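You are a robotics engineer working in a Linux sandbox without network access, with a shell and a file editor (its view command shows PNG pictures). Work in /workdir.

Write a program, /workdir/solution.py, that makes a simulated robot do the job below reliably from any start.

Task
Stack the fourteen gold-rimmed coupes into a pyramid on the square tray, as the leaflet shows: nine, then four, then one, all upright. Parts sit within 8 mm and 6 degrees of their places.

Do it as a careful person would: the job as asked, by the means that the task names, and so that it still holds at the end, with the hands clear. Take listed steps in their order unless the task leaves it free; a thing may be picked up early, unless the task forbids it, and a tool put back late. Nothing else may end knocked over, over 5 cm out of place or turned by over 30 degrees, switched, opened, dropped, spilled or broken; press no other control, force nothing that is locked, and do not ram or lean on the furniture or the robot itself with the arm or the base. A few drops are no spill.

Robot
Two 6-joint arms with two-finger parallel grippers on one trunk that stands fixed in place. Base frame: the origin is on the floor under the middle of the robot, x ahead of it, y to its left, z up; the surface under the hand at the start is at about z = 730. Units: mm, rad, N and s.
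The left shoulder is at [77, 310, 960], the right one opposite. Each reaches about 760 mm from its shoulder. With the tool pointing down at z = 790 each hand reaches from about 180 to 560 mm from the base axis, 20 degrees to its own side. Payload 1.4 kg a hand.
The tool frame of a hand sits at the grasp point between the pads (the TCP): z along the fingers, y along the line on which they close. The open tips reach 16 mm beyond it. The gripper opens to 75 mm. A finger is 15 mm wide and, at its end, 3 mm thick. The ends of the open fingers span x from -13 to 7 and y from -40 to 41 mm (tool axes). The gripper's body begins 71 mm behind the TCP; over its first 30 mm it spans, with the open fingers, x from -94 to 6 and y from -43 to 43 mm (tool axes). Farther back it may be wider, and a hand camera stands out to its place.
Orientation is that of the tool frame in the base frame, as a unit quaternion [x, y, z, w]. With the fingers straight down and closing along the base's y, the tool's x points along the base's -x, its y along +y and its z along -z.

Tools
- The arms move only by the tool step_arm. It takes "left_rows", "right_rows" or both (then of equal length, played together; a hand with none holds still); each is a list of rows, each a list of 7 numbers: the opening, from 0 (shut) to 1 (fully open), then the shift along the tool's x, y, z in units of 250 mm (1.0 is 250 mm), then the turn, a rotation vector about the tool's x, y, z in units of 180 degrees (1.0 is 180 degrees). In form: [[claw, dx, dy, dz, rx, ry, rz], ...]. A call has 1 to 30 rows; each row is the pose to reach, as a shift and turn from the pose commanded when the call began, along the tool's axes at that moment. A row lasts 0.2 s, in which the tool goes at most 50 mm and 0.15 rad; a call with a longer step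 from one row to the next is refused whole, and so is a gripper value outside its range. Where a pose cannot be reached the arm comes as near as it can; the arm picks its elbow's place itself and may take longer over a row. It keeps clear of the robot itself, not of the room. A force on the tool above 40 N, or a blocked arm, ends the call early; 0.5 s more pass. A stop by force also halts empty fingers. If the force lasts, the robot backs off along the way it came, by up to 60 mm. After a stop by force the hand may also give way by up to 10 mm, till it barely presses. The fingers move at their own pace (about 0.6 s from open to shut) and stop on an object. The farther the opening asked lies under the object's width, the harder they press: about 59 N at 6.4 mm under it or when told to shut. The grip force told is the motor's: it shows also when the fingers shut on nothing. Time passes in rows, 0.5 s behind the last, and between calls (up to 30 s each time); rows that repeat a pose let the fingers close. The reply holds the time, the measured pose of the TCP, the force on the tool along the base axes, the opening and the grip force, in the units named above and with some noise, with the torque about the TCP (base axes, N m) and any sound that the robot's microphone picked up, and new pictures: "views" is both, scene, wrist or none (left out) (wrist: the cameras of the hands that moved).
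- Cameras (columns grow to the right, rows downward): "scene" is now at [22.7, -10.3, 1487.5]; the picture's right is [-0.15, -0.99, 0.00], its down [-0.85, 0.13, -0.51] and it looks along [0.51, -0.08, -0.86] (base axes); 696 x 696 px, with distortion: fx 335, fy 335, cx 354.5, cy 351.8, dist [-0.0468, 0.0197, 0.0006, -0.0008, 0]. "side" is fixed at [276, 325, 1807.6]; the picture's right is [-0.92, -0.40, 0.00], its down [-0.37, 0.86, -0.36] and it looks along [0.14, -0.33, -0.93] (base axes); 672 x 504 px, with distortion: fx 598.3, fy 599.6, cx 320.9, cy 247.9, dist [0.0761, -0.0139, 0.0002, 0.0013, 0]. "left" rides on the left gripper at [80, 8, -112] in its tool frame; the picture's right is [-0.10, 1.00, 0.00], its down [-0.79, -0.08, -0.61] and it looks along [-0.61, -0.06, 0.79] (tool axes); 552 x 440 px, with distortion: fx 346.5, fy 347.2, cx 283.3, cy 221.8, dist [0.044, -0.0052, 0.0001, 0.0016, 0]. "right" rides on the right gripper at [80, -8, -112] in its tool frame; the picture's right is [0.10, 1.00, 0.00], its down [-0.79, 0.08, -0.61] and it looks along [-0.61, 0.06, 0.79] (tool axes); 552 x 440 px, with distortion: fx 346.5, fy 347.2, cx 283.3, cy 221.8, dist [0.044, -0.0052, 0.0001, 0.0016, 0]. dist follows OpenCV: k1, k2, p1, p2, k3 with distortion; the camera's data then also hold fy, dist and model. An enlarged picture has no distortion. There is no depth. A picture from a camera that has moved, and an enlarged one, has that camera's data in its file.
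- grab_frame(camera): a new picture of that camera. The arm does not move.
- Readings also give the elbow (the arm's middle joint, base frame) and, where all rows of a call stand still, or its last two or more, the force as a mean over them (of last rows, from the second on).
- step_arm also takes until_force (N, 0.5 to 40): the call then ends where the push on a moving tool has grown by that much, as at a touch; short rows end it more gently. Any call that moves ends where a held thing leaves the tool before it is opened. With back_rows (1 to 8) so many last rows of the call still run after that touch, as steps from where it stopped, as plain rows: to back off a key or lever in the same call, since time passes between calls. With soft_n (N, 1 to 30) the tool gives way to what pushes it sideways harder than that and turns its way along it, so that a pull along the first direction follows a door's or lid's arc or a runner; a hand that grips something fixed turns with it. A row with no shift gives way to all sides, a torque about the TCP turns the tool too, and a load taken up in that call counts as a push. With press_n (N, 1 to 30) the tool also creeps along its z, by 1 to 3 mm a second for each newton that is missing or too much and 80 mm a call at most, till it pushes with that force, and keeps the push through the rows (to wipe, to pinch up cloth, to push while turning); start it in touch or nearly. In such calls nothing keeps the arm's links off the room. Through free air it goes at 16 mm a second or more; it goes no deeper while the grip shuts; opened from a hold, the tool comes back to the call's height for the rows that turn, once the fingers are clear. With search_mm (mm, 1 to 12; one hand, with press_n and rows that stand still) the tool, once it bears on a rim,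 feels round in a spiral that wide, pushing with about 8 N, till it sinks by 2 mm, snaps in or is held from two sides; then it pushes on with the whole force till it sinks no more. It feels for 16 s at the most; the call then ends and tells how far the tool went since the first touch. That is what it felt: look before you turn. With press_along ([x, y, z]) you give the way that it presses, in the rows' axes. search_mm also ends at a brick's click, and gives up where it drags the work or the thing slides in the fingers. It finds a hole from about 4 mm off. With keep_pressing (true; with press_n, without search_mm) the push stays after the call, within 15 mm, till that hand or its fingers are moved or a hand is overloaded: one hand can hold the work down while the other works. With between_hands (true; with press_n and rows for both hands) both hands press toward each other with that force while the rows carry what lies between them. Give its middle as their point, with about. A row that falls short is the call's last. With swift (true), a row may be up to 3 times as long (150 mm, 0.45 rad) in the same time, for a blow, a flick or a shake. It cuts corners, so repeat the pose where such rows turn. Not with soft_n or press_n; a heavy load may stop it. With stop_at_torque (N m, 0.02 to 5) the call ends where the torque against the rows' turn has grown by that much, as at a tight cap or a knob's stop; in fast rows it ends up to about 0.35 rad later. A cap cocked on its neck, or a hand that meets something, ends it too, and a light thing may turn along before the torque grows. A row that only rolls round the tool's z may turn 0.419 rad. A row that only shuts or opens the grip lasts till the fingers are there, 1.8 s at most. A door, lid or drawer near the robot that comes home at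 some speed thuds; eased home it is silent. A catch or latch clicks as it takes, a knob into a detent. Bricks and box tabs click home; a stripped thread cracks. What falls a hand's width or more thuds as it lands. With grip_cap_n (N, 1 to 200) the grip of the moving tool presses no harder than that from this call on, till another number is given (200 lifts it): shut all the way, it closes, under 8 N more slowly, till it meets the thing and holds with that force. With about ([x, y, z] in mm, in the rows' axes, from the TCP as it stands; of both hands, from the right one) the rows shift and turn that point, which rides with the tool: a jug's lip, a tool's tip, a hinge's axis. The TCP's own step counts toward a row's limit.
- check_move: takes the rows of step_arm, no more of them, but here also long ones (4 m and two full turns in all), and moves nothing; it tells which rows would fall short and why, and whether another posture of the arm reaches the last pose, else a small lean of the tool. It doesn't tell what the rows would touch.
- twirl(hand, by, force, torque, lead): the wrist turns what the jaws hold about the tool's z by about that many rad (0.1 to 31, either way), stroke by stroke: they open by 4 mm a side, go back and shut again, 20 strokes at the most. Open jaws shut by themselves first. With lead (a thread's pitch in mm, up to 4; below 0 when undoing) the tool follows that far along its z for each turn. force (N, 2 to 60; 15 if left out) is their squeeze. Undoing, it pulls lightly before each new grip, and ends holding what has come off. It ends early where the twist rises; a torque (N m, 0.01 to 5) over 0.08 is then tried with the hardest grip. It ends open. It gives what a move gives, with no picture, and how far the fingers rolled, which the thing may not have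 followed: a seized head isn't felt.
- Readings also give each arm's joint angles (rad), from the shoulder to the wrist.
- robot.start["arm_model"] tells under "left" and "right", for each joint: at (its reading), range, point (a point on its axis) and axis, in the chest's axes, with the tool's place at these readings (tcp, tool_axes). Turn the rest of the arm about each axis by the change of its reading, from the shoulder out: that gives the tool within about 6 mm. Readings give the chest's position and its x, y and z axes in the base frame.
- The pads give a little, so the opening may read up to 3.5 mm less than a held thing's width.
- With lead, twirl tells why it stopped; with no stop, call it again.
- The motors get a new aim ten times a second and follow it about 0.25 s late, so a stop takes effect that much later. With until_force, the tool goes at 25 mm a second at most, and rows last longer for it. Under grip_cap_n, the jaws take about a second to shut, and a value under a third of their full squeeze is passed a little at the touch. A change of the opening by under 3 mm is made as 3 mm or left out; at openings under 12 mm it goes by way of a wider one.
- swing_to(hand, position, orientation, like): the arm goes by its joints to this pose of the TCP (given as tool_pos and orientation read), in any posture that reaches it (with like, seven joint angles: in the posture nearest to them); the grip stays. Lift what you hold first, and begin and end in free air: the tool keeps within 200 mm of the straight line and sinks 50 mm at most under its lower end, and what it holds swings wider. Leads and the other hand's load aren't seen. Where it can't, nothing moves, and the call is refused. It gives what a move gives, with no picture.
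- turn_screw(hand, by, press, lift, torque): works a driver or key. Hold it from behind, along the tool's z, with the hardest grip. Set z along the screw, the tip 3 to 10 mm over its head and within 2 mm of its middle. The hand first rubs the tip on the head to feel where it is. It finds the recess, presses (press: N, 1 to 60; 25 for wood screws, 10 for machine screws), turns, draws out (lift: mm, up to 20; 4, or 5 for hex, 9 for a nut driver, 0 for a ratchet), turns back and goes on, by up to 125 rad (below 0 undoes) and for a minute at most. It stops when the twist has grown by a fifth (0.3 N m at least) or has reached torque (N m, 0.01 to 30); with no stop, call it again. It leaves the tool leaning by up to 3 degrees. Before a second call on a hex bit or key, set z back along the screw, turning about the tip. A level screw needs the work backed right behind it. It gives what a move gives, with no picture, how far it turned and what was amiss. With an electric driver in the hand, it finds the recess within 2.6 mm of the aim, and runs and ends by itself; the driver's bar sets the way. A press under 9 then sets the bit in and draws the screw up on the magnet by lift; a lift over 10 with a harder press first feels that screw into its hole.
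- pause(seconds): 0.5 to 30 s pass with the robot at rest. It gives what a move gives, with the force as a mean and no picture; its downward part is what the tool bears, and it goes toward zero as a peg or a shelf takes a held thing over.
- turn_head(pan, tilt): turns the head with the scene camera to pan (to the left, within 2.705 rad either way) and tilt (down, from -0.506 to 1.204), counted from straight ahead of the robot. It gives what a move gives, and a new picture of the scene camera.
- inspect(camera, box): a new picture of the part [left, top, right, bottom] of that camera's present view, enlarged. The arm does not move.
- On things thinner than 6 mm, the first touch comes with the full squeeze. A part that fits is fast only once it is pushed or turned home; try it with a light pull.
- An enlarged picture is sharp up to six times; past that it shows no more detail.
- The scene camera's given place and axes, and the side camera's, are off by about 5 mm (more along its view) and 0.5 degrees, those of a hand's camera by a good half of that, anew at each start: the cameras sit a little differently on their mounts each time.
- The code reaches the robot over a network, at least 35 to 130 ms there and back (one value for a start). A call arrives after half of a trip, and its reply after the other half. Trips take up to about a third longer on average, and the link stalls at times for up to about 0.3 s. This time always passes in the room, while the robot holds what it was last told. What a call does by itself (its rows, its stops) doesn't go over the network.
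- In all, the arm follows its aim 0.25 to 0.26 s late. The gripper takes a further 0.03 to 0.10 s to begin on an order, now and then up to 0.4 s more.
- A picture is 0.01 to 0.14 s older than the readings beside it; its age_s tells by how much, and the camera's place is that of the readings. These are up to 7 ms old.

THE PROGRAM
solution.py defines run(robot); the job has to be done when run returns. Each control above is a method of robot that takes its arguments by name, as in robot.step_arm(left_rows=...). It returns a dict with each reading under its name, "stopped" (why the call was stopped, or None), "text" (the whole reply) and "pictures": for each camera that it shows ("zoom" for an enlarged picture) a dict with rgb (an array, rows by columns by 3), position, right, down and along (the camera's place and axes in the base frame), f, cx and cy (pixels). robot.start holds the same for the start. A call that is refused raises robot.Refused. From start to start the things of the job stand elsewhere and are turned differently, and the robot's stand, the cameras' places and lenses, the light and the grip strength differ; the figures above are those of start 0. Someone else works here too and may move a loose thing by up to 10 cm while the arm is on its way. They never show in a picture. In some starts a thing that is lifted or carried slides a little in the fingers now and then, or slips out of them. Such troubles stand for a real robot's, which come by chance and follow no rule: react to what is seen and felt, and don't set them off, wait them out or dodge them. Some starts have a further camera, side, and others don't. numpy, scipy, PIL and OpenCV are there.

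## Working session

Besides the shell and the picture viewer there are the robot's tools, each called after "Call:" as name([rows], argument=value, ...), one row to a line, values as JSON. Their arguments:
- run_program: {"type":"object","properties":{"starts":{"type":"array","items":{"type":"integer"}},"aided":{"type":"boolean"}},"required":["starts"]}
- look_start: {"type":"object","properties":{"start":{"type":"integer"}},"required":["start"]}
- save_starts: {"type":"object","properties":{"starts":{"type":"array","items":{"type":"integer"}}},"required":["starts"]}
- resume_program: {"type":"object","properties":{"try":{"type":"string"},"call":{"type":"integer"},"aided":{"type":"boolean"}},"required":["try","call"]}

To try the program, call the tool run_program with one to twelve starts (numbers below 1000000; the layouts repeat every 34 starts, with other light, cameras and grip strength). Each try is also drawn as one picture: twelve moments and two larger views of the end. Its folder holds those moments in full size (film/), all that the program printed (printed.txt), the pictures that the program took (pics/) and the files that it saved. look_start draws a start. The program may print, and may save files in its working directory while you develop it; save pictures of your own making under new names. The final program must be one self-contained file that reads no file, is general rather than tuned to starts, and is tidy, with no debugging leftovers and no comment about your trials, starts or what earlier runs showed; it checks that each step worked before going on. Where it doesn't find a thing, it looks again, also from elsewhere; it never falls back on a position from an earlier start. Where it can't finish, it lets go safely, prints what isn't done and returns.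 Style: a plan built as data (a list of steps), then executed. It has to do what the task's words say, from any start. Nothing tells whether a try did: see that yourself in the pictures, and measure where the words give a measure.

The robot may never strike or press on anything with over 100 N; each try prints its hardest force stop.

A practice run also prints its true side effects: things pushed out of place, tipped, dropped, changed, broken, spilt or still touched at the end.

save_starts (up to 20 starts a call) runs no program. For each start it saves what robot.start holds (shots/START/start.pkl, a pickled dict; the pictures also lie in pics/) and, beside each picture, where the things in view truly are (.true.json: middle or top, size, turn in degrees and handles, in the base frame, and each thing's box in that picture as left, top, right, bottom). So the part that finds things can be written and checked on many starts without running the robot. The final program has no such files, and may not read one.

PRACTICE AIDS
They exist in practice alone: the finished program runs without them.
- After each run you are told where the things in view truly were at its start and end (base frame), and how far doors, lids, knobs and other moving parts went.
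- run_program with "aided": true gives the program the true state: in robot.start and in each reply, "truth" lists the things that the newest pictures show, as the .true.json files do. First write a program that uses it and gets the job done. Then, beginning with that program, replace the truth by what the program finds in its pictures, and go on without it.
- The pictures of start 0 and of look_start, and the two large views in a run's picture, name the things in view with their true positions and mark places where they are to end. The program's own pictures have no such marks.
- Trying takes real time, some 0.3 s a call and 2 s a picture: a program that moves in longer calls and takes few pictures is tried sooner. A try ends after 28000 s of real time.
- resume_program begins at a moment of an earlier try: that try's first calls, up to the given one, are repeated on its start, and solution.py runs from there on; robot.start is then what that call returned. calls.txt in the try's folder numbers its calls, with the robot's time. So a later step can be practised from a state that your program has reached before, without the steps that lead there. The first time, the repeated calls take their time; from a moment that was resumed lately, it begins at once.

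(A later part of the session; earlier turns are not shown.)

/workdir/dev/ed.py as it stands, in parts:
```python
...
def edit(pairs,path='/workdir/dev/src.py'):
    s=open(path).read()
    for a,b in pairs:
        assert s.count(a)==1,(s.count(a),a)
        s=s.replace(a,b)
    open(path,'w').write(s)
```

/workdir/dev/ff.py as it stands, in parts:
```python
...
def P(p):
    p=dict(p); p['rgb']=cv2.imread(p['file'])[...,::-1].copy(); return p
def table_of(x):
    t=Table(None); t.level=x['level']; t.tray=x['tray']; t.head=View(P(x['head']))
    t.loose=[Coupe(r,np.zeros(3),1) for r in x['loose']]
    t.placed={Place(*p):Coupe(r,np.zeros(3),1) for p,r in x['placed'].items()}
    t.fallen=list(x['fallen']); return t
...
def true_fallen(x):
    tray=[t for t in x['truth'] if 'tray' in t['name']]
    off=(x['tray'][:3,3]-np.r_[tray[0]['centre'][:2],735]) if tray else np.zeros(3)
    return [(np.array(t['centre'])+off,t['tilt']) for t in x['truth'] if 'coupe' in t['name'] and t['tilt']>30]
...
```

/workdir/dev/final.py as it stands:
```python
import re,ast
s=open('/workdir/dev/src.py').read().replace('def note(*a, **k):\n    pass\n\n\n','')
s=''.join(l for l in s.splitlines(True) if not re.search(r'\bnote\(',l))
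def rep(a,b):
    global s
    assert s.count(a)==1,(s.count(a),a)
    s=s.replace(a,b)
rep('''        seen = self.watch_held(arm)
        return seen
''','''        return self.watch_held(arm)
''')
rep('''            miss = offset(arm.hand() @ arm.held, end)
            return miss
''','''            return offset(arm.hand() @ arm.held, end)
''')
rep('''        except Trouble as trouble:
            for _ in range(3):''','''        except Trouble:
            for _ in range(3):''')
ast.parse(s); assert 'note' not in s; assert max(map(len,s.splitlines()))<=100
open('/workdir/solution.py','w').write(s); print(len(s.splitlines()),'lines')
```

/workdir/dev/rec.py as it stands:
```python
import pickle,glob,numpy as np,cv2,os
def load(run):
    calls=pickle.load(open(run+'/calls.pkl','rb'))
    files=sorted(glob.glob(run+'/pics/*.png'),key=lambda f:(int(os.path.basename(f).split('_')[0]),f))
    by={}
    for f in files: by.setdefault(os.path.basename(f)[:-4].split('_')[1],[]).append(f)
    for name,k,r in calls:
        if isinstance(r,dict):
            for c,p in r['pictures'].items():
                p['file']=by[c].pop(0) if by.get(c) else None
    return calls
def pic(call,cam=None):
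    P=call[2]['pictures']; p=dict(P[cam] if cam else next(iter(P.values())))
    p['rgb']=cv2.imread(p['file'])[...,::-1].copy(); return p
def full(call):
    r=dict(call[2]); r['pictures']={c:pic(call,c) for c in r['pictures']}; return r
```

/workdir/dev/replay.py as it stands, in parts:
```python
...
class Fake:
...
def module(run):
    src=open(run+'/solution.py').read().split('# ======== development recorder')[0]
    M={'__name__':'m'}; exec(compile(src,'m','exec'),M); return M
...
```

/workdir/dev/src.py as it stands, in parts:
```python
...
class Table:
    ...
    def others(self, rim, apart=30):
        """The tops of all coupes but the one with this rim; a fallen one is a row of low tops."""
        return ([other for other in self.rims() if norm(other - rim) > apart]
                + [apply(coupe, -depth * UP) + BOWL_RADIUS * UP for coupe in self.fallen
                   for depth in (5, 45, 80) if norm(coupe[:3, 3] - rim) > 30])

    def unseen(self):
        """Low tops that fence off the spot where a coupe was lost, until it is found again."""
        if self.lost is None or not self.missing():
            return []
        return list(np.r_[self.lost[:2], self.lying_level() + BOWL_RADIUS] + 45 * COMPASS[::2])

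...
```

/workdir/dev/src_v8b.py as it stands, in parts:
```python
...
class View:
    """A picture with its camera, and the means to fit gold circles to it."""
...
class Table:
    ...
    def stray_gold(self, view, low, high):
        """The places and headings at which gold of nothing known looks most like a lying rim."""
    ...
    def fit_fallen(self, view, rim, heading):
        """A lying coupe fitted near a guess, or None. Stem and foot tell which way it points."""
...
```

View /workdir/dev/o.png

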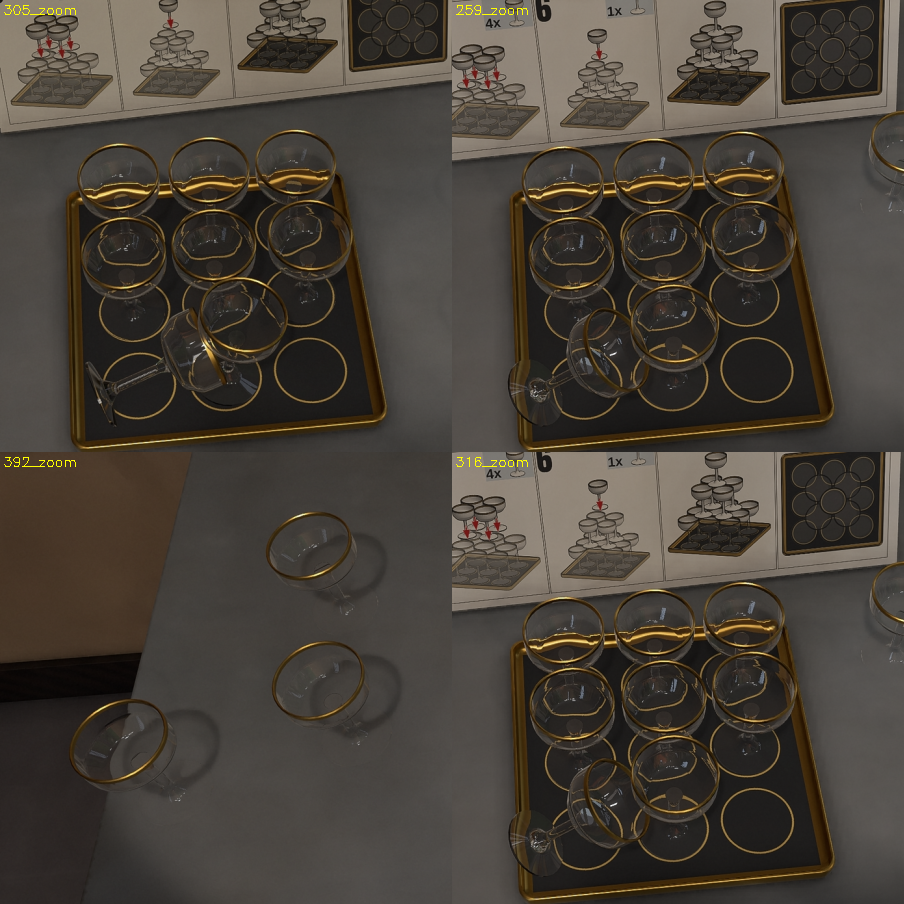

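```bash
cd /workdir; cat > dev/dumps.py <<'E'
"""replay runs; dump every stray_stem call with the table's state"""
import sys; sys.path.insert(0,'/workdir/dev')
from replay import *
for arg in sys.argv[1:]:
    run,last=arg.split(':'); M=module(run); R=Fake(load(run)[:int(last)+1]); out=[]; jobs=[]
    oi=M['Job'].__init__
    def init(s,r): oi(s,r); jobs.append(s)
    M['Job'].__init__=init
    of=M['Table'].stray_stem
    def ff(t,view,spot):
        hk=max(k for k in range(R.k) if R.c[k][0]=='turn_head')
        out.append(dict(run=run,k=R.k,pic=R.c[R.k][2]['pictures']['zoom'],head=R.c[hk][2]['pictures']['scene'],truth=R.c[R.k][2].get('truth'),lost=spot,level=t.level,tray=t.tray,
            loose=[c.rim for c in t.loose],placed={tuple(p):c.rim for p,c in t.placed.items()},fallen=list(t.fallen),arms={n:(a.error.copy(),a.fingers) for n,a in jobs[0].arms.items()}))
        return of(t,view,spot)
    M['Table'].stray_stem=ff
    try:
        with contextlib.redirect_stdout(io.StringIO()): M['run'](R)
    except Done as e: pass
    pickle.dump(out,open(run+'/lost.pkl','wb')); print(run,R.k,len(R.c)-1,len(out),flush=True)
E
(python3 dev/dumps.py runs/039_start13:310 runs/037_start2:130 & python3 dev/dumps.py runs/039_start16:270 runs/033_start74:53; wait)
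cat > dev/fl.py <<'E'
from ff import *
last=[]; S.note=lambda *a,**k: last.append(a)
def lost_cases():
    for f in sorted(glob.glob('/workdir/runs/*/lost.pkl')): yield from pickle.load(open(f,'rb'))
if __name__=='__main__':
  for x in lost_cases():
    t=table_of(x); v=View(P(x['pic']),t.level)
    print(x['run'],x['k'],x['truth'] and true_fallen(x),round(v.focal[0]))
    for s,rim,h in t.stray_gold(v,x['lost'][:2]-130,x['lost'][:2]+130)[:4]:
        r=t.fit_fallen(v,rim,h); a=last[-1]
        print('    ',round(float(s),2),rim,round(np.degrees(h)),'->',r is not None,a[1],round(a[2]),a[3])
E
python3 dev/fl.py
```

```text
runs/039_start16 273 270 4
runs/039_start13 313 310 4
runs/033_start74 55 53 3
runs/037_start2 131 130 5
runs/033_start74 12 None 1473
runs/033_start74 32 None 1473
     0.26 [386.   25.  761.1] 63 -> False [389.8  23.  766.2] 57 [(0.66, 0.15), (0.24, 0.14)]
runs/033_start74 52 None 1473
     0.26 [386.   25.  761.1] 63 -> False [389.6  23.1 766.2] 57 [(0.65, 0.17), (0.23, 0.08)]
runs/037_start2 12 None 1277
runs/037_start2 27 None 1230
     0.35 [304.  -1. 762.] 86 -> True [305.8  -2.9 767. ] -98 [(0.78, 0.46), (1.0, 0.54)]
runs/037_start2 40 None 934
runs/037_start2 98 None 1277
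runs/037_start2 125 None 1277
runs/039_start13 272 [(array([391.7,  16.8, 770.6]), 79)] 1337
     0.29 [384.6  62.4 762.6] 109 -> False [386.1  61.6 767.6] 111 [(0.86, 0.21), (0.11, 0.18)]
     0.27 [417.6 -36.6 762.6] 80 -> False [416.7 -37.1 767.6] -105 [(0.59, 0.18), (0.6, 0.18)]
     0.26 [399.6  65.4 762.6] 103 -> False [397.8  63.3 767.5] 108 [(0.87, 0.35), (0.11, 0.31)]
runs/039_start13 286 [(array([392.1,  14.9, 770.6]), 79)] 1286
     0.26 [402.6  65.4 762.6] 103 -> False [394.5  65.1 767.4] 102 [(0.81, 0.22), (0.11, 0.18)]
runs/039_start13 297 [(array([392.2,  18.7, 770.6]), 79)] 1046
     0.26 [420.6 -33.6 762.6] 74 -> False [425.4 -31.4 767.7] 78 [(0.73, 0.17), (0.64, 0.22)]
runs/039_start13 309 [(array([391.7,  16.8, 770.6]), 79)] 1346
     0.29 [399.6  65.4 762.6] 103 -> False [392.7  65.7 767.4] 103 [(0.78, 0.21), (0.12, 0.32)]
     0.28 [384.6  62.4 762.6] 109 -> False [386.4  61.7 767.6] 111 [(0.86, 0.24), (0.12, 0.19)]
runs/039_start16 230 [(array([378.2,  18.5, 785.1]), 47)] 1343
     0.27 [400.1   6.7 762.1] 92 -> False [390.1   6.9 766.9] 95 [(0.76, 0.19), (0.33, 0.21)]
runs/039_start16 244 [(array([377.9,  17.9, 785.1]), 47)] 1287
     0.28 [403.1   3.7 762.1] 92 -> False [394.6   4.3 766.9] 93 [(0.83, 0.22), (0.35, 0.22)]
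runs/039_start16 255 [(array([378.9,  19.1, 785.1]), 47)] 1057
     0.25 [406.1   9.7 762.1] 80 -> False [406.6  11.3 767.1] 88 [(0.77, 0.17), (0.3, 0.18)]
runs/039_start16 269 [(array([378.2,  18.4, 785.1]), 47)] 1343
```

```bash
cd /workdir; python3 - <<'E'
import sys; sys.path.insert(0,'dev'); from ed import edit
edit([
('''                   for other in self.table.others(rim))

    def turning''','''                   for other in self.table.others(rim) + self.table.unseen())

    def turning'''),
])
E
python3 dev/final.py && python3 dev/unused.py && cp solution.py dev/final_v8.py && cp dev/src.py dev/src_v8.py && python3 -c "import solution" && diff dev/final_v7.py solution.py | grep -c '^[<>]'; grep -n "open(\|pickle\|truth\|print(\|#" solution.py | cut -c1-140; diff dev/final_v7.py solution.py | grep '^>' | cut -c3- | head -170
```

```text
1531 lines
attrs never read set()
[]
184
73:# Spots on the bare table where a coupe can be set down to be gripped anew.
82:# ---------------------------------------------------------------- geometry
212:# A hand that slants along a fallen coupe can set it upright. Others can only lay it elsewhere.
217:# An open finger as its hand's camera sees it: outer edge, tip, sloping inner edge.
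223:# Points on the open hand that could touch something: fingers, body and camera.
244:# ---------------------------------------------------------------- pictures
393:# ---------------------------------------------------------------- the table, seen from the head
709:# ---------------------------------------------------------------- an arm and its camera
714:    # Spread of the error's parts: joint zeros, shoulder place, camera seat, sag, and a local rest.
1018:# ---------------------------------------------------------------- choosing a coupe and its way
1204:# ---------------------------------------------------------------- the job
1207:    # Head pan and tilt, and how far the arms are swung aside.
1217:    # -- choosing
1284:    # -- handling one coupe
1448:    # -- steps and their checks
1524:            print("Not done:", "; ".join(step.name for step in undone))
1530:            print(f"{step.name}: {trouble}")
1531:    print("The pyramid stands.")
Grip = namedtuple("Grip", "roll hand rights")
def bowl_grip(lean, rights):
    """The hand round the bowl of a lying coupe, in the frame of that coupe once it is rolled."""
    hand = grip_pose(-5 * UP, 0, lean) @ pose((-2.5, 0, -6))
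    return Grip(upright((0, 0, 0), np.pi * (lean < 0)), hand, rights)


def foot_grip(lean, side):
    """The hand pinching the upper edge of a lying coupe's foot by its faces."""
    axes = turn([0, np.pi / 2, 0]) @ turn(side * np.pi / 2 * UP) @ turn([0, -lean, 0])
    return Grip(np.eye(4), pose((-11, 0, 1 - RIM_HEIGHT), axes) @ pose(-16 * UP), False)


COMPASS = np.array([toward(heading) for heading in np.arange(12) * np.pi / 6])
# A hand that slants along a fallen coupe can set it upright. Others can only lay it elsewhere.
RIGHTING_GRIPS = [bowl_grip(lean, True) for lean in np.radians([-40, 52, 63])]
TURNING_GRIPS = [*(bowl_grip(lean, False) for lean in np.radians([-65, -86, -110, 86, 110, 126])),
                 *(foot_grip(lean, side) for lean in (0.35, 0.15) for side in (1, -1))]

    def edges(self, size):
        """For each pixel, how clearly an edge such as that of glass shows beside it (0 to 1)."""
        steep = norm(slopes(cv2.GaussianBlur(self.lightness(), (0, 0), 1)), axis=2)
        return np.minimum(cv2.dilate(steep, np.ones((size, size))) / 0.05, 1)

        self.lost = None
                           [5, 5, 1e-3, 1e-6, 1e-6, 0.03], reach=16)
            coupe = Coupe(centre + fit.x[:3], fit.x[3:], fit.hits / len(RIM_POINTS))
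            if abs(fit.x[2]) < 15 and coupe.share > (0.55 if norm(coupe.tilt) < 0.05 else 0.8):
    def resting(self, rim, heading):
        """The pose of a fallen coupe; bowl and foot each lie on the table or on the tray."""
        bowl, foot = (TRAY_FLOOR * (self.beyond_tray(rim - depth * toward(heading)) < 0)
                      for depth in (0, RIM_HEIGHT))
        slant = pose((0, 0, 0), turn([0, (foot - bowl) / RIM_HEIGHT, 0]))
        return lying(np.r_[rim[:2], self.lying_level() + bowl], heading) @ slant

    def fit_fallen(self, view, rim, heading):
        edges, trials = view.edges(5), []
        for guess in (self.resting(rim, heading), self.resting(rim, heading + np.pi)):
        return coupe if glass > 0.45 and share > min(0.5, 1.33 - glass) else None
    def stray_stem(self, view, spot):
        """A coupe that lies near a spot with its rim hidden and its stem in the open, or None."""
        for outline in [apply(self.tray, TRAY_EDGE)] + [GLASS_POINTS + rim for rim in self.rims()]:
            view.hide(view.local(outline))
        bare, heading = cv2.erode(view.clear, np.ones((31, 31))), 0
        parts = [STEM_POINTS[::2], *(FOOT_POINTS[k * FOOT_POINTS[:, 1] > 17] for k in (1, -1)),
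                 lattice((0,), (-13, 13), (-45, -55, -65)).reshape(-1, 3)]
        for reach, cell, sweep, size in ((120, 3, np.pi, 5), (6, 0.5, 0.2, 3)):
            edges, trials = bare * view.edges(size), []
            grid = level_grid(spot[:2] - reach, spot[:2] + reach, cell, self.lying_level())
            grid = grid.reshape(-1, 3)
            for heading in heading + sweep * np.linspace(-1, 1, 50):
                probes = [grid[:, None] + apply(lying((0, 0, 0), heading), part) for part in parts]
                stem, *foot, beside = (view.read(edges, points).mean(axis=1) for points in probes)
                by_leaflet = probes[0][:, 0, 0] > self.tray[0, 3] + TRAY_HALF
                score = (stem + np.minimum(*foot)) / 2 - beside - view.read(bare, grid) - by_leaflet
                trials.append((score.max(), grid[score.argmax()], heading))
            score, spot, heading = max(trials, key=lambda trial: trial[0])
        return self.resting(spot, heading) if score > 0.68 else None

    def scan_fallen(self, trials):
        """Look for lying coupes at the likeliest places and headings, and where one was lost."""
        if self.unseen():
            view = self.zoom(self.lost[:2] - 180, self.lost[:2] + 180, (self.lying_level(),))
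            coupe = self.stray_stem(view, self.lost)
            if coupe is not None:
                self.fallen.append(coupe)
        lain = [(1, coupe[:3, 3], bearing(coupe[:, 2])) for coupe in self.fallen]
            self.scan_fallen(lain + [trial for tile in tiles for trial in self.stray_gold(*tile)])
                and norm(coupe.tilt) < np.radians(4.5))

    def standing(self, rim, heading):
        """The pose of the coupe with this rim. It tilts if its foot is on the tray's edge."""
        for coupe in self.unsettled():
            if norm(coupe.rim - rim) < 1 and norm(coupe.tilt) > 0.1:
                return pose(rim, turn(coupe.tilt) @ turn(heading * UP))
        return upright(rim, heading)
    def unseen(self):
        """Low tops that fence off the spot where a coupe was lost, until it is found again."""
        if self.lost is None or not self.missing():
            return []
        return list(np.r_[self.lost[:2], self.lying_level() + BOWL_RADIUS] + 45 * COMPASS[::2])

    def holds(self):
        """Whether the opening fits the part that was gripped: the bowl, or the thin foot."""
        if self.held is None:
            return False
        by_foot = abs(self.held[1, 3]) > BOWL_RADIUS
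        return abs(self.width - (6 if by_foot else 2 * BOWL_RADIUS - 2)) < 5
        detours = (centres[:, None] + COMPASS[:, :2] * (room + 4)).reshape(-1, 2)
                points, cost = self.way(rim, last, rims + self.table.unseen())
                start, end = self.table.standing(rim, first), upright(self.spot, last)
                yield cost, Transfer(self.arm, self.place, hold, start[:3, 2], start, way, end)
                   for other in self.table.others(rim) + self.table.unseen())
    def turning(self, fallen, grip):
        """Transfers that draw a fallen coupe off its neighbours and turn it on the way here."""
        start = fallen @ grip.roll
        if grip.rights:
            approach, lift = np.r_[0.8 * fallen[:2, 2], 1], 55
            headings = arm.heading_to(self.spot) + np.radians(np.arange(-105, 106, 15))
            approach, lift = UP, CARRY
            ends = [self.table.resting(self.spot, bearing(way)) @ grip.roll for way in COMPASS]
        def room(coupe):
            return distances(apply(coupe, GLASS_POINTS), rims).min()
        def fits(coupe):
            hand = coupe @ grip.hand
            return arm.keeps_off(hand, rims, 4) and arm.reaches(hand, self.bend)
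        drawn = max((shifted(start, 30 * way + 7 * UP) for way in COMPASS), key=room)
        out = [raised(start, lift)] if room(start) > 6 else [drawn, raised(drawn, lift - 7)]
            way = [*out, raised(end, CARRY)]
            passed = between([end, *way[::-1]], 25)
                    and all(room(coupe) > 2 and fits(coupe) for coupe in passed)):
                yield Transfer(arm, self.place, inv(grip.hand), approach, start, way, end)
    def turnings(self, fallen, grips):
        for grip, arm, rest in itertools.product(grips, arms, rests):
                yield from filter(planner.feasible, planner.turning(fallen, grip))
        fallen, first = self.table.fallen, self.rescues // 2 % len(RIGHTING_GRIPS)
            for transfer in self.turnings(coupe, RIGHTING_GRIPS[first:] + RIGHTING_GRIPS[:first]):
            for transfer in itertools.islice(self.turnings(coupe, TURNING_GRIPS), 40):
                leads_on = any(self.turnings(fallen[k], RIGHTING_GRIPS))
        if not arm.holds():
            raise Trouble("the fingers did not close on the coupe")
        if not arm.holds():
        if arm.holds():
                    if arm.holds():
            if not arm.holds():
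                self.table.lost = arm.hand()[:3, 3]
```

```bash
cd /workdir; python3 - <<'E'
import sys; sys.path.insert(0,'dev'); from ed import edit
edit([
('''for trial in self.stray_gold(*tile)])
''','''for trial in self.stray_gold(*tile)])
        else:
            self.lost = None
'''),
])
E
python3 dev/final.py && python3 dev/unused.py && cp solution.py dev/final_v8.py && cp dev/src.py dev/src_v8.py && python3 -c "import solution"; cat dev/truth.py
```

```text
1533 lines
attrs never read set()
[]
import sys,numpy as np
# lines: start trayx trayy yaw | 9 xy pairs | 4 xy pairs | 1 xy pair
for l in sys.stdin:
    if not l.strip(): continue
    h,*L=[np.array(p.split(),float) for p in l.split('|')]
    a=np.radians(h[3]+90); R=np.array([[np.cos(a),-np.sin(a)],[np.sin(a),np.cos(a)]]); out=[]
    for k,P in enumerate(L):
        g=np.arange(3-k)-(2-k)/2; G=np.array([[i,j] for i in g for j in g])*66@R.T+h[1:3]
        P=P.reshape(-1,2); assert len(P)==len(G),(h[0],k,len(P))
        out.append(np.linalg.norm(G[:,None]-P,axis=2).min(axis=1).max().round(1))
    print(int(h[0]),*out)
```

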